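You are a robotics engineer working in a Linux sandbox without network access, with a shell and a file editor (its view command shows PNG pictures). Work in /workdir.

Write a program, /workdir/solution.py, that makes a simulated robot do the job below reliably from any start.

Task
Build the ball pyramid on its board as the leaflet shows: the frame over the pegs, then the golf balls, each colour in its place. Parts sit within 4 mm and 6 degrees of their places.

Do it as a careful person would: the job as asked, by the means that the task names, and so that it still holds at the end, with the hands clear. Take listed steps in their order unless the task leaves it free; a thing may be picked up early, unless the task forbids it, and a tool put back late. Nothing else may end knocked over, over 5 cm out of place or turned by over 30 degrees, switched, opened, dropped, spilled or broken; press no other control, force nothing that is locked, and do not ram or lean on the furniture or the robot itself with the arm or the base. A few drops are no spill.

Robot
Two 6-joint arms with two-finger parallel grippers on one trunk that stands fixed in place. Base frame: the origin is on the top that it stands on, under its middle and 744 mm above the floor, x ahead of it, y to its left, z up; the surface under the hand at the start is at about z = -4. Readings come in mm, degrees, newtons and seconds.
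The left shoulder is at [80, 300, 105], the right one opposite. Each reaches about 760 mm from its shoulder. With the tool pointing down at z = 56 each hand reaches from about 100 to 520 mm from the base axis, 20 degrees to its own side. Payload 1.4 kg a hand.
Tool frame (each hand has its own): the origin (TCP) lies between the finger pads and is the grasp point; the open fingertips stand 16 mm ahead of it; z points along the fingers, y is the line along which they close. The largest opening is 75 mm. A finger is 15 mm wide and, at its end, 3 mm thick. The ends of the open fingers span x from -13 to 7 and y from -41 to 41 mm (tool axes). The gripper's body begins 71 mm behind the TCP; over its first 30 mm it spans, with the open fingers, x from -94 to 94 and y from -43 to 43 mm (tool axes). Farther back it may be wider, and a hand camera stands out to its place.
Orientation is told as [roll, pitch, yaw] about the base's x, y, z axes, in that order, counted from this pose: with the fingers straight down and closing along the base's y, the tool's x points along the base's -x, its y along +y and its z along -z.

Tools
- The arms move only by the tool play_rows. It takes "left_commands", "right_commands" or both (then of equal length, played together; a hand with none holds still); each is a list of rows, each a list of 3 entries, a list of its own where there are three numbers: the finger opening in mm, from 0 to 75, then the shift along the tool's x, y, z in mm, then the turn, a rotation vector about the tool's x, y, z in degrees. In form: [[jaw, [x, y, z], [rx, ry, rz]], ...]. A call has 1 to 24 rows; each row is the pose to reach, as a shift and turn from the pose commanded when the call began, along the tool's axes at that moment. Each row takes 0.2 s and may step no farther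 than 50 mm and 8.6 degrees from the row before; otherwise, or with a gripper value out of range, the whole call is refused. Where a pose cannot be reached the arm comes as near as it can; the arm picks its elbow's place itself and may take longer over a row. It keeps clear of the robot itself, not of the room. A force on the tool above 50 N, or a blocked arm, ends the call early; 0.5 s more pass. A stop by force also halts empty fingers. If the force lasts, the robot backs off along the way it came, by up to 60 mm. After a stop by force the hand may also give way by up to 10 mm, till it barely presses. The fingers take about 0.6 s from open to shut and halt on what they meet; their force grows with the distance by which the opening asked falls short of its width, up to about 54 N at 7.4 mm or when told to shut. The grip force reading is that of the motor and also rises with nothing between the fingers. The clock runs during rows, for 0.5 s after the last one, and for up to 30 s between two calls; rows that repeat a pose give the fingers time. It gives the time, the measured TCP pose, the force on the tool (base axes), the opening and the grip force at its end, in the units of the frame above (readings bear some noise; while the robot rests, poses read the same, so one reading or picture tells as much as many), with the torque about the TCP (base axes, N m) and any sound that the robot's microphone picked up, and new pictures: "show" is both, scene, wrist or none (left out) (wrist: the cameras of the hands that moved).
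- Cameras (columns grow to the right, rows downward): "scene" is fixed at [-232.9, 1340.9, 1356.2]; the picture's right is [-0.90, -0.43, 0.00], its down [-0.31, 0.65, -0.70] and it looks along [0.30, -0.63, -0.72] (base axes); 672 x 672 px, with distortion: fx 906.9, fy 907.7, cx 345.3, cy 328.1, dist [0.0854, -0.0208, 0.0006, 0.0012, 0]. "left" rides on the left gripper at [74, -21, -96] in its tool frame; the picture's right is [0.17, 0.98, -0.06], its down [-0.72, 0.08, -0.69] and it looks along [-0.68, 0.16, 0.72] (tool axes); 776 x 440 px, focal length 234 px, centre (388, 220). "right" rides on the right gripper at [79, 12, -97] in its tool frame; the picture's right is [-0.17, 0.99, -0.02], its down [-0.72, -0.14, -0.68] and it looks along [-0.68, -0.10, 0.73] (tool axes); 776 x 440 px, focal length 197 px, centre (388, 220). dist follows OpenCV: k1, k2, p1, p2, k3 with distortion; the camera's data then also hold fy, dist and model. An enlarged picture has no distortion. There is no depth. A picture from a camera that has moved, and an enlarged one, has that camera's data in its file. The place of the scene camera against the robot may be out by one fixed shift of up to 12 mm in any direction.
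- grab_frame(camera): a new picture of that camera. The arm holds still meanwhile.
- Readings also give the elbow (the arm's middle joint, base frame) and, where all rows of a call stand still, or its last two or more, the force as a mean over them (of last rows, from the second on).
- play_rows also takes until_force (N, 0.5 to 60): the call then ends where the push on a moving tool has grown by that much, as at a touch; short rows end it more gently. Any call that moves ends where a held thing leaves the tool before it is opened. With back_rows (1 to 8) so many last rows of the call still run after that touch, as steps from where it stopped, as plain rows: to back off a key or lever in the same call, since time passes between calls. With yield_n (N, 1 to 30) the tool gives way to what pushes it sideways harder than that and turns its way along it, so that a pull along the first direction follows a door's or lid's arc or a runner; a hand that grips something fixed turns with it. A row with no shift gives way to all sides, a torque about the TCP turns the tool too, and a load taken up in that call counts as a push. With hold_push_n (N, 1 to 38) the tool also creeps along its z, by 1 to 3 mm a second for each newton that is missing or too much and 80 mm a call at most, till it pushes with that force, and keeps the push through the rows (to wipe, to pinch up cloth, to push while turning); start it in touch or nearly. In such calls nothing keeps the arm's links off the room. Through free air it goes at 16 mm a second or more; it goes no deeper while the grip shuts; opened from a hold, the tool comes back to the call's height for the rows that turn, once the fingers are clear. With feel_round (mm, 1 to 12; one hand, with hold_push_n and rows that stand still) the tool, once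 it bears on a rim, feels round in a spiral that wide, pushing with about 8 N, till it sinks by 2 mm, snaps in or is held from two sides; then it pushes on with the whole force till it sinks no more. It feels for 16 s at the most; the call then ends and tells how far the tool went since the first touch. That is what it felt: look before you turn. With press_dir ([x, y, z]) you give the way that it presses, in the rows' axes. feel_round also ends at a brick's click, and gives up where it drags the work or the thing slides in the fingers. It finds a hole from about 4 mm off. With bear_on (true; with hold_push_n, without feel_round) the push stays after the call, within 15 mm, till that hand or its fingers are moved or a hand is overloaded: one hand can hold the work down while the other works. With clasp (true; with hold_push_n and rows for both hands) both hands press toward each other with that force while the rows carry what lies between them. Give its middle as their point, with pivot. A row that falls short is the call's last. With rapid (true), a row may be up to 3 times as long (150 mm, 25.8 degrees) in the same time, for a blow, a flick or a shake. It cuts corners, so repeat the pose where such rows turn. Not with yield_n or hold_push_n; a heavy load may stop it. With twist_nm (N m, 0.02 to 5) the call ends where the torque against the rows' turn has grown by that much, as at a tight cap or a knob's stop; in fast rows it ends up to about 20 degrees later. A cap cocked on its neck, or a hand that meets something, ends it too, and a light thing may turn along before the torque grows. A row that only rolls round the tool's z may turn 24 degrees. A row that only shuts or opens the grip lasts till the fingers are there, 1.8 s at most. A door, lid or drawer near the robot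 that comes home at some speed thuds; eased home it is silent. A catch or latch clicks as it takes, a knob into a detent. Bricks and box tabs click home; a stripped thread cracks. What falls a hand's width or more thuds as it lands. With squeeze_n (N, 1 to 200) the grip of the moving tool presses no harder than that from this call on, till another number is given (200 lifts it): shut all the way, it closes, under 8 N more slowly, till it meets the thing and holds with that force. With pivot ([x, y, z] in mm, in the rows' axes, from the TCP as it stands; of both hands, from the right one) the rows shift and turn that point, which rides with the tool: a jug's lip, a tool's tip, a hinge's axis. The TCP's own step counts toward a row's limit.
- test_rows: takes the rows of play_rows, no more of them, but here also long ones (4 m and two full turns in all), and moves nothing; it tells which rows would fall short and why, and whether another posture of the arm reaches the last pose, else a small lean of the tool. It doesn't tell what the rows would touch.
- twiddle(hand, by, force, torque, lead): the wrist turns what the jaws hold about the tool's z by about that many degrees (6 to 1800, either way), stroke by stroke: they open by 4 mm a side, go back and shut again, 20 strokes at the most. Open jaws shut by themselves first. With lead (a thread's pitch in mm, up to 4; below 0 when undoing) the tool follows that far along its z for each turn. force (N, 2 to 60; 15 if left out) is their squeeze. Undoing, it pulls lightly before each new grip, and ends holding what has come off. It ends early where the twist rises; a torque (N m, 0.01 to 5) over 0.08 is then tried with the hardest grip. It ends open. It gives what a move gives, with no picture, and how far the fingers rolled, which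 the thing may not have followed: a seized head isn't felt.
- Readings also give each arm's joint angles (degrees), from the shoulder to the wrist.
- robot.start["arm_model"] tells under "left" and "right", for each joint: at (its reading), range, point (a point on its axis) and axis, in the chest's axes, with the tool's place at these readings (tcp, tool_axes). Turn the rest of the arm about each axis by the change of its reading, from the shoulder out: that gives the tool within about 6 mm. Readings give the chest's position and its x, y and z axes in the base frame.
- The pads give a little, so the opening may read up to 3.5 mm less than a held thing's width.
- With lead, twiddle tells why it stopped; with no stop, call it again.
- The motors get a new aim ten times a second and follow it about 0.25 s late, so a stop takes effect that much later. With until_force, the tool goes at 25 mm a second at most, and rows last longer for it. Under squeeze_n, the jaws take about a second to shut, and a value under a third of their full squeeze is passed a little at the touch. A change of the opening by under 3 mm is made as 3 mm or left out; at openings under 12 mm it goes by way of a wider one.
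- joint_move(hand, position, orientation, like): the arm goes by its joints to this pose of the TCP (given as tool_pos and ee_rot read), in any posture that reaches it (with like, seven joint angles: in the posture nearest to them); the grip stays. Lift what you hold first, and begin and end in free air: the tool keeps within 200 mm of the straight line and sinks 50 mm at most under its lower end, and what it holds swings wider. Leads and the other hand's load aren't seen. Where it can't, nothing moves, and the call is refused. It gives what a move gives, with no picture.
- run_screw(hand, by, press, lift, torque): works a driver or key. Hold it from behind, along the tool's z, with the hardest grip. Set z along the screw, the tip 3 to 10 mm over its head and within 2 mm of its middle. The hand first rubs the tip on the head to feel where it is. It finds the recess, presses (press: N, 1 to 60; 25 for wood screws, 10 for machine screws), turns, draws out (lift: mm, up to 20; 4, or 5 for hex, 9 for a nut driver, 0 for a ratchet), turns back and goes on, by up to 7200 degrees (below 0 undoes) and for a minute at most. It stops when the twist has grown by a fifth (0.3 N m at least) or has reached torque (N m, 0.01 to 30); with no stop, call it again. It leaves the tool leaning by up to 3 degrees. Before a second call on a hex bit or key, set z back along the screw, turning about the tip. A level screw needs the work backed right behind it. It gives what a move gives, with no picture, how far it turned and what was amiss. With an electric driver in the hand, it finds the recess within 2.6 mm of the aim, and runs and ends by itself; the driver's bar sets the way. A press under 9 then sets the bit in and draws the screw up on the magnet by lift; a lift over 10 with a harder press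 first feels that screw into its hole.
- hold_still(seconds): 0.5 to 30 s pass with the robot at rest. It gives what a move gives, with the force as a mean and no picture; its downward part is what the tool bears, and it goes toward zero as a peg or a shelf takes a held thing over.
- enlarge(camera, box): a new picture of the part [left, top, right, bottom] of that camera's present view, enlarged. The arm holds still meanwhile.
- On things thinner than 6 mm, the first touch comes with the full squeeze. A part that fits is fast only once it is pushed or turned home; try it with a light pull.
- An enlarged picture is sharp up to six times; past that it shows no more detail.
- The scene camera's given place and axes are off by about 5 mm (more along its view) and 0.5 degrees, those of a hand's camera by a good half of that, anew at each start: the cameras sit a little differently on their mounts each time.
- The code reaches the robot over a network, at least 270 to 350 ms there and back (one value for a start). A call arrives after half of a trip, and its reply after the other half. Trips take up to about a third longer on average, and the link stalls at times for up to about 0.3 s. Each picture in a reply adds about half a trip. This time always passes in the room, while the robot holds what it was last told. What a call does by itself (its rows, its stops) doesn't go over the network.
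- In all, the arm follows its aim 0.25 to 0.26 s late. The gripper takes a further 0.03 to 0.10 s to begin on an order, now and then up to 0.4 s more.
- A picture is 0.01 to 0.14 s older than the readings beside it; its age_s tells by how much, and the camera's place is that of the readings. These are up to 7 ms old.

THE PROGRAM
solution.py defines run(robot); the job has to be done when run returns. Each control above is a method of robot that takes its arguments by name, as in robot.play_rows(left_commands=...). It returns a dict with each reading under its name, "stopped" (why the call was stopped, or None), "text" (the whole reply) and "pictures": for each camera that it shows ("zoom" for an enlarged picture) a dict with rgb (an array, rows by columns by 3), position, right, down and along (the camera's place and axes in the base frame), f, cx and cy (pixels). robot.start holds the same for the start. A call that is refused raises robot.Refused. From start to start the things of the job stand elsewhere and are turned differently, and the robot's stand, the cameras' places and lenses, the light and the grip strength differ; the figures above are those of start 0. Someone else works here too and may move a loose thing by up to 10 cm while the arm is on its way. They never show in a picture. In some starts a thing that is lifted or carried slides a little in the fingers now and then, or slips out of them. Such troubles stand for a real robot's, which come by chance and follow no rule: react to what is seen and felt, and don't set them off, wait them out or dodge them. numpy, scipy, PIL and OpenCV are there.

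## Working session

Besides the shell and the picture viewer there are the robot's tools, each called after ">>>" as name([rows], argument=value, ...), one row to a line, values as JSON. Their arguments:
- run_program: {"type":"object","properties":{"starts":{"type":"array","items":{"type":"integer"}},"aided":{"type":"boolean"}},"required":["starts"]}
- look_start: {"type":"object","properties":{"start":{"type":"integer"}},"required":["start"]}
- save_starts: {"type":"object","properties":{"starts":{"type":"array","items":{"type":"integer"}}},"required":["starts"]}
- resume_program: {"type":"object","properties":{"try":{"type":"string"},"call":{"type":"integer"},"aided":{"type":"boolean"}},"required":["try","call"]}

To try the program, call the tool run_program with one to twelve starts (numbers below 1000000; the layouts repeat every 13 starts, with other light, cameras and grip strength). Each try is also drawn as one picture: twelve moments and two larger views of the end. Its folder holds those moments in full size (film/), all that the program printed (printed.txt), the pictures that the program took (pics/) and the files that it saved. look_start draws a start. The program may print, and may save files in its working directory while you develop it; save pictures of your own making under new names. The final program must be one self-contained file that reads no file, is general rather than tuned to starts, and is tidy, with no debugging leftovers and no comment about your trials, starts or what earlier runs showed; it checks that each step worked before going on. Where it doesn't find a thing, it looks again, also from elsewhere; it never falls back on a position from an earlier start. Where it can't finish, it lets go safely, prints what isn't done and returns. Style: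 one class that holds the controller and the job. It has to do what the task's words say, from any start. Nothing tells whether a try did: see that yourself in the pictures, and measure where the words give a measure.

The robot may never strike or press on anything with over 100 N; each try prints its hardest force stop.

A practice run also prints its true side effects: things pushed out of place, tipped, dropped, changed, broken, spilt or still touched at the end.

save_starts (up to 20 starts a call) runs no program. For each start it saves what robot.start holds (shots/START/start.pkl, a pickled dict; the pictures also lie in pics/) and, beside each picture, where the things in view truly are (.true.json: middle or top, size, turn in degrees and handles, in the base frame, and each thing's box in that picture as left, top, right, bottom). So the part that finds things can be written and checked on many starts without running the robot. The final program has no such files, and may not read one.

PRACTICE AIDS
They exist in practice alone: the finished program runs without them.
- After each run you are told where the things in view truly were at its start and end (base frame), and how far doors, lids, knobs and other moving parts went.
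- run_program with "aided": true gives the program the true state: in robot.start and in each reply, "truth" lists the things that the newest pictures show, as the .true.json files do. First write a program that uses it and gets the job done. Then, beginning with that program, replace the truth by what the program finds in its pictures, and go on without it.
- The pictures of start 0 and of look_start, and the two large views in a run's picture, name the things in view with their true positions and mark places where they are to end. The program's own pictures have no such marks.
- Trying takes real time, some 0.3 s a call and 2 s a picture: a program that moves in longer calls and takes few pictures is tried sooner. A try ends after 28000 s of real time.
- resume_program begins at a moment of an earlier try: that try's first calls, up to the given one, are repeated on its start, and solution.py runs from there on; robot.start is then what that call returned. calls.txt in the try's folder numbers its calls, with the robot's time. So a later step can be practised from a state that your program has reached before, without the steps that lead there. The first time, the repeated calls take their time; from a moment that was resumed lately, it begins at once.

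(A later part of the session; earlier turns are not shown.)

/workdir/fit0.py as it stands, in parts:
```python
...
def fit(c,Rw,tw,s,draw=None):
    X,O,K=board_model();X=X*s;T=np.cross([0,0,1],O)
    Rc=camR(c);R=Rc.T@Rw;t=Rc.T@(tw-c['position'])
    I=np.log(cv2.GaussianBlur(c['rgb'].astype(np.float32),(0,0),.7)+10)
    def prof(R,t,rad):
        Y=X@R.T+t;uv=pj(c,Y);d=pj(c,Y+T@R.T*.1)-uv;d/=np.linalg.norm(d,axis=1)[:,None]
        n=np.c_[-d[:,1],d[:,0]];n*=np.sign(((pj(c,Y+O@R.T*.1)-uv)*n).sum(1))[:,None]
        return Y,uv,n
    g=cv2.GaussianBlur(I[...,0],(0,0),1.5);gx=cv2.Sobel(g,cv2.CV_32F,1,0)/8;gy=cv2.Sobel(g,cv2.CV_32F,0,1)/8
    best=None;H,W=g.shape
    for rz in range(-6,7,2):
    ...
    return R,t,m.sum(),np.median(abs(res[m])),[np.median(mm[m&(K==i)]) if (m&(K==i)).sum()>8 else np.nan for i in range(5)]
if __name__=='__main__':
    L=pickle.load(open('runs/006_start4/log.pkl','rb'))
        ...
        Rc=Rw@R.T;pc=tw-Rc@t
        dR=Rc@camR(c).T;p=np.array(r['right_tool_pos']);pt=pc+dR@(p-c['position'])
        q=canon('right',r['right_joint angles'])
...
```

View /workdir/v/a.png

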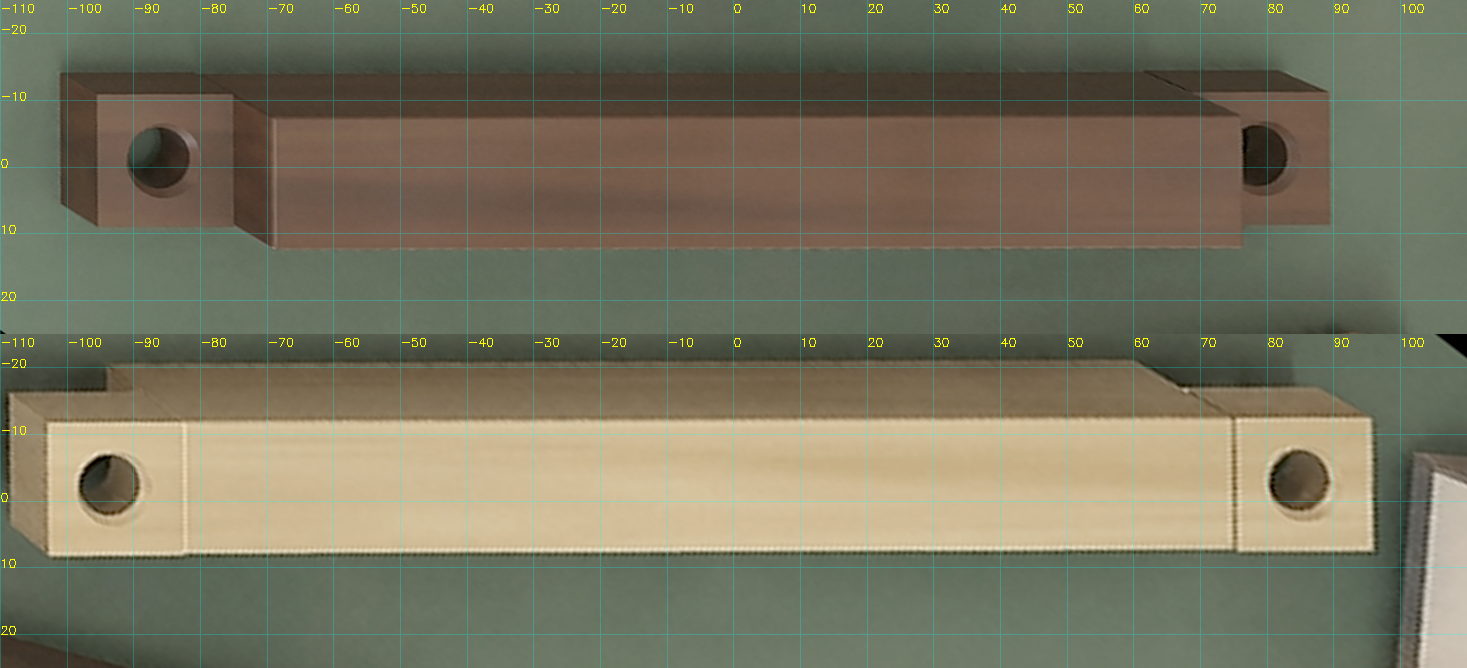

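```bash
cd /workdir && mkdir -p src
cat > src/10_head.py <<'E'
"""Build the ball pyramid: two dark rails, two light rails, then fourteen golf balls.

The hand cameras survey the table from above and each arm calibrates itself on the board.
Every part is then picked and placed under the eye of the hand's camera; what only the far
arm can reach is first set down between the arms.

Lengths are in mm and angles in degrees.  A pose is a 4 x 4 matrix, in the base frame unless
its name says otherwise.  Sizes of things are nominal: the true scale is measured.
"""
import functools
import itertools
from types import SimpleNamespace as Record

import cv2
import numpy as np
from numpy.linalg import inv, norm
from scipy.optimize import least_squares
from scipy.spatial.transform import Rotation

# The robot.  Joint angles are counted so that both arms share one model.
SIDE = {"left": 1, "right": -1}
SHOULDER = np.array([60.0, 300.0, 105.0])
SHOULDER_OUT, UPPER_ARM, FOREARM, ELBOW_BEND = 20.0, 264.0, 252.25, 13.76
WRIST, HAND = 74.0, np.array([44.0, 0.0, 166.3])
JOINT_LOW = np.array([-146, -86, 20, -87, -86, -117.0])
JOINT_HIGH = np.array([146, 116, 173, 87, 86, 117.0])
FINGERTIP = 16.0
TOOL_DOWN = np.diag([-1.0, 1.0, -1.0, 1.0])
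TABLE_GUESS = -4.0

# The things.  The board's origin is the top of its middle hole; its name plate lies towards -y.
BALL, PITCH, BOARD_THICK = 21.3, 45.9, 20.0
PEG_X, PEG_Y, PEG_HIGH = 89.7, 82.7, 21.0
RAIL_HOLE = {"dark": PEG_Y, "light": PEG_X}
RAIL_WIDE, RAIL_HIGH = 20.0, 16.0
SHEET_WIDE, SHEET_LONG, SHEET_SLOPE = 420.0, 297.0, 60.0
BALL_COLOURS = ("white", "orange", "yellow", "pink")

# The grid on which the table is mapped: rows run along y, columns along x.
CELL = 2.5
GRID = np.stack(np.meshgrid(np.arange(-150, 850, CELL), np.arange(-1000, 1000, CELL)), -1)


# ---------------------------------------------------------------- geometry

def shift(x, y, z):
    pose = np.eye(4)
    pose[:3, 3] = x, y, z
    return pose


def turn(x, y, z):
    """The pose that turns by this rotation vector."""
    pose = np.eye(4)
    pose[:3, :3] = cv2.Rodrigues(np.radians([x, y, z]))[0]
    return pose


def twist(pose):
    """A pose as its rotation vector and its shift."""
    return np.r_[Rotation.from_matrix(pose[:3, :3]).as_rotvec(degrees=True), pose[:3, 3]]


def untwist(six):
    return shift(*six[3:]) @ turn(*six[:3])


def between(first, second, part):
    return first @ untwist(part * twist(inv(first) @ second))


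def apply(pose, points):
    return np.asarray(points, float) @ pose[:3, :3].T + pose[:3, 3]


def unit(vectors):
    return vectors / (norm(vectors, axis=-1, keepdims=True) + 1e-12)


def circle(count):
    angles = np.arange(count) * 2 * np.pi / count
    return np.c_[np.cos(angles), np.sin(angles), np.zeros(count)]


def corners(*spans):
    return np.array(list(itertools.product(*spans)), float)


def solid(pose, half=(0, 0, 0), radius=0.0):
    """A box of these half sizes, grown by a radius."""
    return inv(pose), np.array(half, float), radius


def rod(start, end, radius):
    along = np.subtract(end, start)
    pose = shift(*(start + along / 2))
    pose[:3, :3] = np.linalg.svd(along[None])[2].T
    return solid(pose, (norm(along) / 2, 0, 0), radius)


def distance(points, solids):
    """Signed distance from each point to the nearest solid."""
    flat = np.asarray(points, np.float32).reshape(-1, 3).T
    nearest = np.full(flat.shape[1], 1e3, np.float32)
    for to_local, half, radius in solids:
        to_local = to_local.astype(np.float32)
        out = abs(to_local[:3, :3] @ flat + to_local[:3, 3:]) - np.float32(half)[:, None]
        gap = np.sqrt((np.maximum(out, 0) ** 2).sum(0)) + np.minimum(out.max(0), 0) - radius
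        nearest = np.minimum(nearest, gap)
    return nearest.reshape(np.shape(points)[:-1])


# ---------------------------------------------------------------- the arms

def arm_frames(hand, q):
    """Poses of the shoulder, the elbow, the two wrist joints and the tool."""
    shoulder = shift(*SHOULDER * [1, SIDE[hand], 1]) @ turn(0, 0, q[0]) @ shift(SHOULDER_OUT, 0, 0)
    elbow = shoulder @ turn(0, q[1], 0) @ shift(0, 0, UPPER_ARM)
    wrist = elbow @ turn(0, q[2] - ELBOW_BEND, 0) @ shift(0, 0, FOREARM)
    palm = wrist @ turn(0, q[3] + ELBOW_BEND, 0) @ shift(0, 0, WRIST)
    tool = palm @ turn(-q[4], 0, 0) @ turn(0, 0, -q[5]) @ shift(*HAND)
    return shoulder, elbow, wrist, palm, tool


def forward(hand, q):
    return arm_frames(hand, q)[-1]


def inverse(hand, tool):
    """Joint angles for a tool pose; beyond the reach the elbow comes out straight."""
    palm = apply(tool, -HAND) - SHOULDER * [1, SIDE[hand], 1]
    swing = np.arctan2(palm[1], palm[0])
    axes = turn(0, 0, -np.degrees(swing)) @ tool
    pitch = np.arctan2(axes[0, 2], axes[2, 2]) % (2 * np.pi)
    yaw = np.arcsin(np.clip(axes[1, 2], -1, 1))
    rest = turn(np.degrees(yaw), 0, 0) @ turn(0, -np.degrees(pitch), 0) @ axes
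    out = np.hypot(*palm[:2]) - SHOULDER_OUT - WRIST * np.sin(pitch)
    up = palm[2] - WRIST * np.cos(pitch)
    cosine = (out ** 2 + up ** 2 - UPPER_ARM ** 2 - FOREARM ** 2) / (2 * UPPER_ARM * FOREARM)
    bend = np.arccos(np.clip(cosine, -1, 1))
    lift = np.arctan2(out, up) - np.arctan2(FOREARM * np.sin(bend),
                                            UPPER_ARM + FOREARM * np.cos(bend))
    elbow = bend + np.radians(ELBOW_BEND)
    roll = -np.arctan2(rest[1, 0], rest[0, 0])
    return np.degrees([swing, lift, elbow, pitch - lift - elbow, yaw, roll])


def joint_room(q):
    return min((q - JOINT_LOW).min(), (JOINT_HIGH - q).min())


def joint_error(faults, q):
    """True minus read joint angles: fixed offsets, and sag under the arm's weight."""
    upper, fore, hand = np.sin(np.radians(np.cumsum(q[1:4]) - [0, ELBOW_BEND, 0]))
    loads = np.array([upper + 0.55 * fore + 0.14 * hand, fore + 0.25 * hand, hand])
    return faults[:6] + np.r_[0, faults[6:9] * loads, 0, 0]


def gripper_hulls(jaw):
    """Corners of the convex pieces of the gripper, in the tool frame."""
    sections = ((FINGERTIP, -5, 3), (-7, -25, 6.5), (-35, -50, 18), (-56, -97, 26), (-72, -97, 26))
    hulls = [corners((-97, 9), (-44, 44), (-66, -92)), corners((-97, -14), (-30, 30), (-92, -150))]
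    for side, pair in itertools.product((-1, 1), zip(sections, sections[1:])):
        hulls.append(np.array([[(back, 7)[i], side * (jaw / 2 + j * thick), z]
                               for i in (0, 1) for j in (0, 1) for z, back, thick in pair]))
    return hulls


@functools.lru_cache(maxsize=None)
def gripper_points(jaw):
    """Points over the gripper, closest together at the fingertips."""
    points = []
    for hull in gripper_hulls(jaw):
        counts = (5, 2, 7) if hull[:, 2].max() > 0 else (5, 2 if hull[0, 2] > -60 else 4, 3)
        blend = [np.linspace([1, 0], [0, 1], count) for count in counts]
        points.append(np.einsum("ai,bj,ck,ijkx->abcx", *blend, hull.reshape(2, 2, 2, 3)))
    return np.unique(np.vstack([part.reshape(-1, 3) for part in points]).round(2), axis=0)


# ---------------------------------------------------------------- the things

def leaflet_steps():
    """The places on the board in the leaflet's order, as (kind, nominal pose)."""
    low, rise = 15.1, 27.6
    steps = [("dark", shift(s * PEG_X, 0, RAIL_HIGH / 2) @ turn(0, 0, 90)) for s in (1, -1)]
    steps += [("light", shift(0, s * PEG_Y, RAIL_HIGH / 2)) for s in (1, -1)]
    square = corners((1, -1), (1, -1))
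    layers = (("white", [(0, 0), (0, 1), (1, 0), (-1, 0), (0, -1)], 0), ("orange", square, 0),
              ("yellow", square / 2, 1), ("pink", [(0, 0)], 2))
    return steps + [(kind, shift(x * PITCH, y * PITCH, low + layer * rise))
                    for kind, cells, layer in layers for x, y in cells]


def shape(kind):
    """A thing's solids as (middle, half sizes, radius)."""
    if kind in BALL_COLOURS:
        return [((0, 0, 0), (0, 0, 0), BALL)]
    if kind in RAIL_HOLE:
        tab = 4 if kind == "light" else -4
        return [((0, 0, 0), (RAIL_HOLE[kind] - 10.4, 10, 8), 0),
                ((0, 0, tab), (RAIL_HOLE[kind] + 10, 10, 4), 0)]
    if kind == "leaflet":
        return [((SHEET_LONG / 2, 0, -20), (SHEET_LONG / 2, SHEET_WIDE / 2, 20), 6)]
    pegs = corners((-PEG_X, PEG_X), (-PEG_Y, PEG_Y), (PEG_HIGH / 2,))
    return [((0, -11, -10), (104.7, 107.7, 10), 0)] + [(peg, (2, 2, 8.5), 2) for peg in pegs]


def line_edge(start, end, step=4.0):
    along = np.subtract(end, start)
    count = max(2, int(norm(along) / step))
    parts = (np.arange(count)[:, None] + 0.5) / count
    return np.hstack([start + parts * along, np.tile(unit(along), (count, 1))])


def round_edge(middle, radius, count):
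    return np.hstack([middle + radius * circle(count), np.cross([0, 0, 1], circle(count))])


@functools.lru_cache(maxsize=None)
def sharp_edges(kind):
    """Points on the edges of the board or of a rail, each followed by the edge's direction."""
    if kind == "board":
        holes = corners((-PITCH, 0, PITCH), (-PITCH, 0, PITCH), (0,))
        edges = [round_edge(hole, 14.8, 20) for hole in holes]
        for z in (0, -BOARD_THICK):
            edges += [line_edge((-96, y, z), (96, y, z), 5) for y in (-118.7, 96.7)]
            edges += [line_edge((x, -110, z), (x, 88, z), 5) for x in (-104.7, 104.7)]
        return np.vstack(edges)
    hole, up = RAIL_HOLE[kind], -1 if kind == "light" else 1
    half = [(hole + 10, -8 * up), (hole + 10, 0), (hole - 10.4, 0), (hole - 10.4, 8 * up)]
    profile = half + [(-x, z) for x, z in reversed(half)]
    edges = [round_edge(middle, 4.6, 16) for middle in corners((-hole, hole), (0,), (0, -8 * up))]
    for (x0, z0), (x1, z1) in zip(profile, profile[1:] + profile[:1]):
        edges += [line_edge((x0, y, z0), (x1, y, z1)) for y in (-10, 10)]
        edges.append(line_edge((x0, -9, z0), (x0, 9, z0), 2.5))
    return np.vstack(edges)


def outline(kind, pose, scale, eye):
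    """The edges that a thing shows towards the eye, with their directions."""
    if kind not in BALL_COLOURS:
        edges = sharp_edges(kind)
        return np.hstack([apply(pose, scale * edges[:, :3]), edges[:, 3:] @ pose[:3, :3].T])
    sight = pose[:3, 3] - eye
    spokes = circle(48)[:, :2] @ np.linalg.svd(sight[None])[2][1:]
    shrink = max(0.1, 1 - (scale * BALL / norm(sight)) ** 2)
    rim = eye + shrink * sight + scale * BALL * np.sqrt(shrink) * spokes
    return np.hstack([rim, np.cross(unit(sight), spokes)])


E
cat > src/20_pictures.py <<'E'
# ---------------------------------------------------------------- pictures

def pixels(view, local):
    """Where points given in the camera's frame lie in the picture."""
    return np.clip(view.middle + view.f * local[..., :2] / np.maximum(local[..., 2:], 5), -9e3, 9e3)


def project(view, points):
    return pixels(view, apply(inv(view.pose), points))


def sample(image, at):
    at = np.asarray(at, np.float32)
    values = cv2.remap(image, at.reshape(len(at), -1, 2), None, cv2.INTER_LINEAR)
    return values.reshape(at.shape[:-1] + image.shape[2:])


def make_view(picture, tool, jaw):
    """A hand camera's picture with the gripper masked and its grey used as the white balance."""
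    camera = shift(*picture["position"])
    left, _, right = np.linalg.svd(np.c_[picture["right"], picture["down"], picture["along"]])
    camera[:3, :3] = left @ right
    view = Record(f=picture["f"], middle=np.array([picture["cx"], picture["cy"]]) - 0.5,
                  mount=inv(tool) @ camera)
    rgb = cv2.GaussianBlur(np.float32(picture["rgb"]), (0, 0), 0.7)
    gripper = np.zeros(rgb.shape[:2], np.uint8)
    for hull in gripper_hulls(jaw):
        seen = np.int32(pixels(view, apply(inv(view.mount), hull)))
        cv2.fillConvexPoly(gripper, cv2.convexHull(seen), 1)
    grey = np.median(rgb[cv2.erode(gripper, np.ones((21, 21))) > 0], axis=0) + 1
    view.grey = grey
    view.rgb = rgb * (grey.mean() / grey)
    view.lab = cv2.cvtColor(np.minimum(view.rgb / 255, 1), cv2.COLOR_RGB2Lab)
    view.open = np.pad(1 - np.float32(cv2.dilate(gripper, np.ones((7, 7))))[2:-2, 2:-2], 2)
    return view


def edge_offsets(view, at, normals, reach):
    """Offset of the likeliest edge along each normal in pixels, and how distinct it is (0 to 1)."""
    steps = np.arange(-reach - 1.5, reach + 1.6, 0.5)
    lines = at[:, None] + steps[:, None] * normals[:, None]
    aside = (normals @ [[0, 1], [-1, 0]])[:, None]
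    left, mid, right = (sample(view.lab, lines + side * aside) for side in (-1, 0, 1))
    profile = (left + mid + right) / 3
    across = norm(profile[:, 4:] - profile[:, :-4], axis=2)
    before, here, after = across[:, :-2], across[:, 1:-1], across[:, 2:]
    peak = (here >= before) & (here > after) & (here > 1.5 * norm(right - left, axis=2)[:, 3:-3])
    peak &= sample(view.open, lines[:, 3:-3]) > 0.99
    distinct = peak * here ** 2 / (here ** 2 + 16)
    steps = steps[3:-3]
    best = np.arange(len(at)), (distinct * np.exp(-(steps / reach) ** 2)).argmax(1)
    fine = 0.25 * (after - before)[best] / np.maximum((2 * here - before - after)[best], 1e-3)
    return steps[best[1]] + np.clip(fine, -0.25, 0.25), distinct[best]


def fit_edges(view, edges, pose, spread, reach):
    """Move a pose until its edges (in its own frame) lie on those of the picture.

    spread is how far each part of the pose may be off, reach the search width in pixels.
    The result's support is the share of the edges that the picture bears out.
    """
    points, directions = edges[:, :3], edges[:, 3:]
    prior = np.diag(np.asarray(spread, float) ** -2)
    moved = np.eye(4)
    for width in np.r_[np.geomspace(reach, 2.5, 9), 2.5, 2]:
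        seen = inv(view.pose) @ pose @ moved
        local = apply(seen, points)
        at = pixels(view, local)
        normals = unit(pixels(view, apply(seen, points + directions)) - at) @ [[0, 1], [-1, 0]]
        offsets, distinct = edge_offsets(view, at, normals, width)
        depth = np.maximum(local[:, 2:], 5)
        pull = np.c_[normals, -(normals * local[:, :2] / depth).sum(1)] * view.f / depth
        pull = pull @ seen[:3, :3]
        jacobian = np.c_[np.radians(np.cross(points, pull)), pull]
        step, drift = np.zeros(6), prior @ twist(moved)
        for slack in (width, width / 2, width / 4):
            weights = distinct / (1 + ((offsets - jacobian @ step) / slack) ** 2) * 2 / width
            information = jacobian.T @ (weights[:, None] * jacobian) + prior
            step = np.linalg.solve(information, jacobian.T @ (weights * offsets) - drift)
        moved = moved @ untwist(step)
    borne = (abs(offsets - jacobian @ step) < 1.2) & (distinct > 0.25)
    return Record(pose=pose @ moved, support=borne.mean(), doubt=inv(information))


def from_above(view, image, z):
    """The picture laid onto the grid at this height."""
    return sample(image, project(view, np.dstack([GRID, np.full(GRID.shape[:2], z)])))


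def edge_field(lab, valid):
    """Edge strength and doubled edge angle as a vector, so that light or dark doesn't matter."""
    gx, gy = (cv2.Sobel(lab, cv2.CV_32F, *axis) / 4 for axis in ((1, 0), (0, 1)))
    xx, yy, xy = (gx * gx).sum(2), (gy * gy).sum(2), (gx * gy).sum(2)
    weight = cv2.erode(valid, np.ones((3, 3))) / (xx + yy + 40)
    return cv2.GaussianBlur(np.dstack([(yy - xx) * weight, -2 * xy * weight]), (0, 0), 0.7)


def best_matches(field, patterns, count):
    """The best places of patterns on a field over the grid, as (score, pose).

    A pattern is a pose, points round it in the plane, and the field's values wanted there.
    """
    left, top, wide, high = cv2.boundingRect(np.uint8(field.any(axis=2)))
    if not wide:
        return []
    margin = 8 + int(max(abs(points).max() for _, points, _ in patterns) / CELL)
    field = np.pad(field[top:top + high, left:left + wide], ((margin,) * 2, (margin,) * 2, (0, 0)))
    planes = cv2.split(np.float32(field))
    found = []
    for pose, points, values in patterns:
        score = np.zeros((high, wide), np.float32)
        for (x, y), wanted in zip(np.int32(np.rint(points / CELL)) + margin, values):
            for plane, weight in zip(planes, wanted):
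                if weight:
                    cv2.scaleAdd(plane[y:y + high, x:x + wide], weight, score, score)
        for _ in range(3):
            _, best, _, (x, y) = cv2.minMaxLoc(score)
            found.append((best, shift(*GRID[top + y, left + x], 0) @ pose))
            cv2.circle(score, (x, y), 8, -1.0, -1)
    kept = []
    for score, pose in sorted(found, key=lambda match: -match[0]):
        if len(kept) < count and all(norm(twist(inv(other) @ pose)) > 15 for _, other in kept):
            kept.append((score, pose))
    return kept


E
cat > t_board.py <<'E'
exec(open('src/10_head.py').read()+open('src/20_pictures.py').read())
import pickle,time,sys,json
SC=[0.999,0.98,0.954,0.961,1.077,1.029,0.949,1.045,1.007,0.989,0.94,0.931,0.984]
def tool_of(r,h):
    T=shift(*r[h+'_tool_pos']);T[:3,:3]=Rotation.from_euler('xyz',r[h+'_ee_rot'],degrees=True).as_matrix();return T@TOOL_DOWN
def solids(kind,pose,s): return [solid(pose@shift(*np.multiply(m,s)),np.multiply(h,s),r*s) for m,h,r in shape(kind)]
def vis(eye,pts,sol):
    st=np.geomspace(1.5,150,20);rays=pts[:,None]+unit(eye-pts)[:,None]*st[:,None]
    return (distance(rays,sol)>-0.1).all(1)
def load(i):
    V=[]
    for h,r,c in pickle.load(open(f'runs/008_start{i}/log.pkl','rb'))[:8]:
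        T=tool_of(r,h);v=make_view(c,T,r[h+'_width']);v.pose=T@v.mount;v.hand=h;v.q=inverse(h,T);v.truth=r['truth'];V.append(v)
    return V
if __name__=='__main__':
  for i in range(1,13):
    V=load(i);tb=V[0].truth[0];t0=time.time();o=''
    for v in (V[0],V[1],V[4],V[5]):
        eye=v.pose[:3,3];z=16
        valid=np.float32((from_above(v,v.open,z)>.99)&(norm(GRID-eye[:2],axis=2)<480))
        F=edge_field(from_above(v,v.lab,z),valid)
        pats=[]
        for s in(.94,1,1.06):
          for yaw in range(0,360,5):
            P=shift(0,0,z)@turn(0,0,yaw);E=outline('board',P,s,eye);E=E[E[:,2]>z-1][::3]
            pats.append((P,E[:,:2],np.c_[E[:,3]**2-E[:,4]**2,2*E[:,3]*E[:,4]]/len(E)))
        R=[]
        for sc,P in best_matches(F,pats,5):
            for reach in(8,4):
                E=outline('board',P,1,eye);E=E[vis(eye,E[:,:3],solids('board',P,1))&(sample(v.open,project(v,E[:,:3]))>.99)]
                f=fit_edges(v,np.c_[apply(inv(P),E[:,:3]),E[:,3:]@P[:3,:3]],P,[5,5,5,30,30,30],reach);P=f.pose
            R.append((f.support,sc,(twist(P)[2]-tb['yaw']+180)%360-180,norm(P[:2,3]-tb['centre'][:2]),len(E)))
        R.sort(reverse=True)
        o+='| %.2f %.2f %4.0f %3.0f %d (%.2f)'%(*R[0],max([r[0] for r in R if abs(r[2])>20 or r[3]>70]+[0]))
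    print(i,o,'%.1fs'%(time.time()-t0))
E
python3 t_board.py
```

```text
1 | 0.99 0.66   -4   5 346 (0.85)| 0.96 0.78   -4  18 408 (0.79)| 1.00 0.57   -3  21 279 (0.83)| 0.96 0.57   -3  22 326 (0.90) 4.2s
2 | 1.00 0.66   -2  13 299 (0.83)| 1.00 0.63   -2  33 365 (0.93)| 1.00 0.48    5  37 271 (0.83)| 0.99 0.77    5  31 371 (0.83) 4.1s
3 | 1.00 0.60    1  37 301 (0.83)| 0.99 0.65    1  40 370 (0.84)| 0.99 0.40    2   7 316 (0.86)| 1.00 0.73    2  25 370 (0.85) 4.3s
4 | 0.98 0.44    0  44 362 (0.66)| 0.99 0.57    0  30 371 (0.95)| 1.00 0.76   -1   4 334 (0.84)| 0.99 0.68   -1   8 354 (0.85) 4.3s
5 | 1.00 0.78   -4  17 334 (0.84)| 1.00 0.68   -4  27 352 (0.90)| 0.33 0.22    6 411 409 (0.33)| 0.99 0.46   -0  13 370 (0.60) 4.2s
6 | 0.99 0.43   -2  51 347 (0.75)| 1.00 0.38   -2  32 369 (0.56)| 1.00 0.73   -3   5 334 (0.85)| 0.97 0.68   -3  18 369 (0.77) 4.0s
7 | 1.00 0.59   -1  31 277 (0.83)| 0.96 0.63   -1  45 370 (0.81)| 0.58 0.21  -89  20 309 (0.58)| 0.62 0.33   -1  29 370 (0.59) 4.1s
8 | 1.00 0.33   -1  15 364 (0.56)| 0.99 0.39   -1  28 320 (0.92)| 1.00 0.74    3  15 334 (0.84)| 0.91 0.64    3  16 372 (0.76) 4.0s
9 | 0.99 0.50    3  31 282 (0.83)| 1.00 0.73    3  35 370 (0.85)| 1.00 0.55    1  20 284 (0.84)| 1.00 0.59    1  21 372 (0.84) 4.0s
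10 | 1.00 0.65    1   6 301 (0.84)| 1.00 0.67    1  27 372 (0.85)| 0.99 0.38    3  51 303 (0.84)| 0.99 0.66    3  59 372 (0.83) 4.2s
11 | 0.99 0.36    3  46 370 (0.83)| 0.99 0.68    3  40 408 (0.88)| 1.00 0.66    2  26 334 (0.84)| 0.98 0.61    2  27 371 (0.94) 4.2s
12 | 1.00 0.67   -1  23 373 (0.84)| 1.00 0.65   -0  22 372 (0.83)| 0.43 0.22   87 318 355 (0.43)| 0.99 0.31   -1  37 371 (0.62) 4.6s
```

```bash
cd /workdir && ls && cat src/10_head.py
```

```text
an.py
cal0.py
e1.py
e2.py
e3.py
fit0.py
kin.py
mon.py
pics
runs
shots
solution.py
src
start0
t_board.py
tab.py
v
"""Build the ball pyramid: two dark rails, two light rails, then fourteen golf balls.

The hand cameras survey the table from above and each arm calibrates itself on the board.
Every part is then picked and placed under the eye of the hand's camera; what only the far
arm can reach is first set down between the arms.

Lengths are in mm and angles in degrees.  A pose is a 4 x 4 matrix, in the base frame unless
its name says otherwise.  Sizes of things are nominal: the true scale is measured.
"""
import functools
import itertools
from types import SimpleNamespace as Record

import cv2
import numpy as np
from numpy.linalg import inv, norm
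from scipy.optimize import least_squares
from scipy.spatial.transform import Rotation

# The robot.  Joint angles are counted so that both arms share one model.
SIDE = {"left": 1, "right": -1}
SHOULDER = np.array([60.0, 300.0, 105.0])
SHOULDER_OUT, UPPER_ARM, FOREARM, ELBOW_BEND = 20.0, 264.0, 252.25, 13.76
WRIST, HAND = 74.0, np.array([44.0, 0.0, 166.3])
JOINT_LOW = np.array([-146, -86, 20, -87, -86, -117.0])
JOINT_HIGH = np.array([146, 116, 173, 87, 86, 117.0])
FINGERTIP = 16.0
TOOL_DOWN = np.diag([-1.0, 1.0, -1.0, 1.0])
TABLE_GUESS = -4.0

# The things.  The board's origin is the top of its middle hole; its name plate lies towards -y.
BALL, PITCH, BOARD_THICK = 21.3, 45.9, 20.0
PEG_X, PEG_Y, PEG_HIGH = 89.7, 82.7, 21.0
RAIL_HOLE = {"dark": PEG_Y, "light": PEG_X}
RAIL_WIDE, RAIL_HIGH = 20.0, 16.0
SHEET_WIDE, SHEET_LONG, SHEET_SLOPE = 420.0, 297.0, 60.0
BALL_COLOURS = ("white", "orange", "yellow", "pink")

# The grid on which the table is mapped: rows run along y, columns along x.
CELL = 2.5
GRID = np.stack(np.meshgrid(np.arange(-150, 850, CELL), np.arange(-1000, 1000, CELL)), -1)


# ---------------------------------------------------------------- geometry

def shift(x, y, z):
    pose = np.eye(4)
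    pose[:3, 3] = x, y, z
    return pose


def turn(x, y, z):
    """The pose that turns by this rotation vector."""
    pose = np.eye(4)
    pose[:3, :3] = cv2.Rodrigues(np.radians([x, y, z]))[0]
    return pose


def twist(pose):
    """A pose as its rotation vector and its shift."""
    return np.r_[Rotation.from_matrix(pose[:3, :3]).as_rotvec(degrees=True), pose[:3, 3]]


def untwist(six):
    return shift(*six[3:]) @ turn(*six[:3])


def between(first, second, part):
    return first @ untwist(part * twist(inv(first) @ second))


def apply(pose, points):
    return np.asarray(points, float) @ pose[:3, :3].T + pose[:3, 3]


def unit(vectors):
    return vectors / (norm(vectors, axis=-1, keepdims=True) + 1e-12)


def circle(count):
    angles = np.arange(count) * 2 * np.pi / count
    return np.c_[np.cos(angles), np.sin(angles), np.zeros(count)]


def corners(*spans):
    return np.array(list(itertools.product(*spans)), float)


def solid(pose, half=(0, 0, 0), radius=0.0):
    """A box of these half sizes, grown by a radius."""
    return inv(pose), np.array(half, float), radius


def rod(start, end, radius):
    along = np.subtract(end, start)
    pose = shift(*(start + along / 2))
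    pose[:3, :3] = np.linalg.svd(along[None])[2].T
    return solid(pose, (norm(along) / 2, 0, 0), radius)


def distance(points, solids):
    """Signed distance from each point to the nearest solid."""
    flat = np.asarray(points, np.float32).reshape(-1, 3).T
    nearest = np.full(flat.shape[1], 1e3, np.float32)
    for to_local, half, radius in solids:
        to_local = to_local.astype(np.float32)
        out = abs(to_local[:3, :3] @ flat + to_local[:3, 3:]) - np.float32(half)[:, None]
        gap = np.sqrt((np.maximum(out, 0) ** 2).sum(0)) + np.minimum(out.max(0), 0) - radius
        nearest = np.minimum(nearest, gap)
    return nearest.reshape(np.shape(points)[:-1])


# ---------------------------------------------------------------- the arms

def arm_frames(hand, q):
    """Poses of the shoulder, the elbow, the two wrist joints and the tool."""
    shoulder = shift(*SHOULDER * [1, SIDE[hand], 1]) @ turn(0, 0, q[0]) @ shift(SHOULDER_OUT, 0, 0)
    elbow = shoulder @ turn(0, q[1], 0) @ shift(0, 0, UPPER_ARM)
    wrist = elbow @ turn(0, q[2] - ELBOW_BEND, 0) @ shift(0, 0, FOREARM)
    palm = wrist @ turn(0, q[3] + ELBOW_BEND, 0) @ shift(0, 0, WRIST)
    tool = palm @ turn(-q[4], 0, 0) @ turn(0, 0, -q[5]) @ shift(*HAND)
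    return shoulder, elbow, wrist, palm, tool


def forward(hand, q):
    return arm_frames(hand, q)[-1]


def inverse(hand, tool):
    """Joint angles for a tool pose; beyond the reach the elbow comes out straight."""
    palm = apply(tool, -HAND) - SHOULDER * [1, SIDE[hand], 1]
    swing = np.arctan2(palm[1], palm[0])
    axes = turn(0, 0, -np.degrees(swing)) @ tool
    pitch = np.arctan2(axes[0, 2], axes[2, 2]) % (2 * np.pi)
    yaw = np.arcsin(np.clip(axes[1, 2], -1, 1))
    rest = turn(np.degrees(yaw), 0, 0) @ turn(0, -np.degrees(pitch), 0) @ axes
    out = np.hypot(*palm[:2]) - SHOULDER_OUT - WRIST * np.sin(pitch)
    up = palm[2] - WRIST * np.cos(pitch)
    cosine = (out ** 2 + up ** 2 - UPPER_ARM ** 2 - FOREARM ** 2) / (2 * UPPER_ARM * FOREARM)
    bend = np.arccos(np.clip(cosine, -1, 1))
    lift = np.arctan2(out, up) - np.arctan2(FOREARM * np.sin(bend),
                                            UPPER_ARM + FOREARM * np.cos(bend))
    elbow = bend + np.radians(ELBOW_BEND)
    roll = -np.arctan2(rest[1, 0], rest[0, 0])
    return np.degrees([swing, lift, elbow, pitch - lift - elbow, yaw, roll])


def joint_room(q):
    return min((q - JOINT_LOW).min(), (JOINT_HIGH - q).min())


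def joint_error(faults, q):
    """True minus read joint angles: fixed offsets, and sag under the arm's weight."""
    upper, fore, hand = np.sin(np.radians(np.cumsum(q[1:4]) - [0, ELBOW_BEND, 0]))
    loads = np.array([upper + 0.55 * fore + 0.14 * hand, fore + 0.25 * hand, hand])
    return faults[:6] + np.r_[0, faults[6:9] * loads, 0, 0]


def gripper_hulls(jaw):
    """Corners of the convex pieces of the gripper, in the tool frame."""
    sections = ((FINGERTIP, -5, 3), (-7, -25, 6.5), (-35, -50, 18), (-56, -97, 26), (-72, -97, 26))
    hulls = [corners((-97, 9), (-44, 44), (-66, -92)), corners((-97, -14), (-30, 30), (-92, -150))]
    for side, pair in itertools.product((-1, 1), zip(sections, sections[1:])):
        hulls.append(np.array([[(back, 7)[i], side * (jaw / 2 + j * thick), z]
                               for i in (0, 1) for j in (0, 1) for z, back, thick in pair]))
    return hulls


@functools.lru_cache(maxsize=None)
def gripper_points(jaw):
    """Points over the gripper, closest together at the fingertips."""
    points = []
    for hull in gripper_hulls(jaw):
        counts = (5, 2, 7) if hull[:, 2].max() > 0 else (5, 2 if hull[0, 2] > -60 else 4, 3)
        blend = [np.linspace([1, 0], [0, 1], count) for count in counts]
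        points.append(np.einsum("ai,bj,ck,ijkx->abcx", *blend, hull.reshape(2, 2, 2, 3)))
    return np.unique(np.vstack([part.reshape(-1, 3) for part in points]).round(2), axis=0)


# ---------------------------------------------------------------- the things

def leaflet_steps():
    """The places on the board in the leaflet's order, as (kind, nominal pose)."""
    low, rise = 15.1, 27.6
    steps = [("dark", shift(s * PEG_X, 0, RAIL_HIGH / 2) @ turn(0, 0, 90)) for s in (1, -1)]
    steps += [("light", shift(0, s * PEG_Y, RAIL_HIGH / 2)) for s in (1, -1)]
    square = corners((1, -1), (1, -1))
    layers = (("white", [(0, 0), (0, 1), (1, 0), (-1, 0), (0, -1)], 0), ("orange", square, 0),
              ("yellow", square / 2, 1), ("pink", [(0, 0)], 2))
    return steps + [(kind, shift(x * PITCH, y * PITCH, low + layer * rise))
                    for kind, cells, layer in layers for x, y in cells]


def shape(kind):
    """A thing's solids as (middle, half sizes, radius)."""
    if kind in BALL_COLOURS:
        return [((0, 0, 0), (0, 0, 0), BALL)]
    if kind in RAIL_HOLE:
        tab = 4 if kind == "light" else -4
        return [((0, 0, 0), (RAIL_HOLE[kind] - 10.4, 10, 8), 0),
                ((0, 0, tab), (RAIL_HOLE[kind] + 10, 10, 4), 0)]
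    if kind == "leaflet":
        return [((SHEET_LONG / 2, 0, -20), (SHEET_LONG / 2, SHEET_WIDE / 2, 20), 6)]
    pegs = corners((-PEG_X, PEG_X), (-PEG_Y, PEG_Y), (PEG_HIGH / 2,))
    return [((0, -11, -10), (104.7, 107.7, 10), 0)] + [(peg, (2, 2, 8.5), 2) for peg in pegs]


def line_edge(start, end, step=4.0):
    along = np.subtract(end, start)
    count = max(2, int(norm(along) / step))
    parts = (np.arange(count)[:, None] + 0.5) / count
    return np.hstack([start + parts * along, np.tile(unit(along), (count, 1))])


def round_edge(middle, radius, count):
    return np.hstack([middle + radius * circle(count), np.cross([0, 0, 1], circle(count))])


@functools.lru_cache(maxsize=None)
def sharp_edges(kind):
    """Points on the edges of the board or of a rail, each followed by the edge's direction."""
    if kind == "board":
        holes = corners((-PITCH, 0, PITCH), (-PITCH, 0, PITCH), (0,))
        edges = [round_edge(hole, 14.8, 20) for hole in holes]
        for z in (0, -BOARD_THICK):
            edges += [line_edge((-96, y, z), (96, y, z), 5) for y in (-118.7, 96.7)]
            edges += [line_edge((x, -110, z), (x, 88, z), 5) for x in (-104.7, 104.7)]
        return np.vstack(edges)
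    hole, up = RAIL_HOLE[kind], -1 if kind == "light" else 1
    half = [(hole + 10, -8 * up), (hole + 10, 0), (hole - 10.4, 0), (hole - 10.4, 8 * up)]
    profile = half + [(-x, z) for x, z in reversed(half)]
    edges = [round_edge(middle, 4.6, 16) for middle in corners((-hole, hole), (0,), (0, -8 * up))]
    for (x0, z0), (x1, z1) in zip(profile, profile[1:] + profile[:1]):
        edges += [line_edge((x0, y, z0), (x1, y, z1)) for y in (-10, 10)]
        edges.append(line_edge((x0, -9, z0), (x0, 9, z0), 2.5))
    return np.vstack(edges)


def outline(kind, pose, scale, eye):
    """The edges that a thing shows towards the eye, with their directions."""
    if kind not in BALL_COLOURS:
        edges = sharp_edges(kind)
        return np.hstack([apply(pose, scale * edges[:, :3]), edges[:, 3:] @ pose[:3, :3].T])
    sight = pose[:3, 3] - eye
    spokes = circle(48)[:, :2] @ np.linalg.svd(sight[None])[2][1:]
    shrink = max(0.1, 1 - (scale * BALL / norm(sight)) ** 2)
    rim = eye + shrink * sight + scale * BALL * np.sqrt(shrink) * spokes
    return np.hstack([rim, np.cross(unit(sight), spokes)])
```

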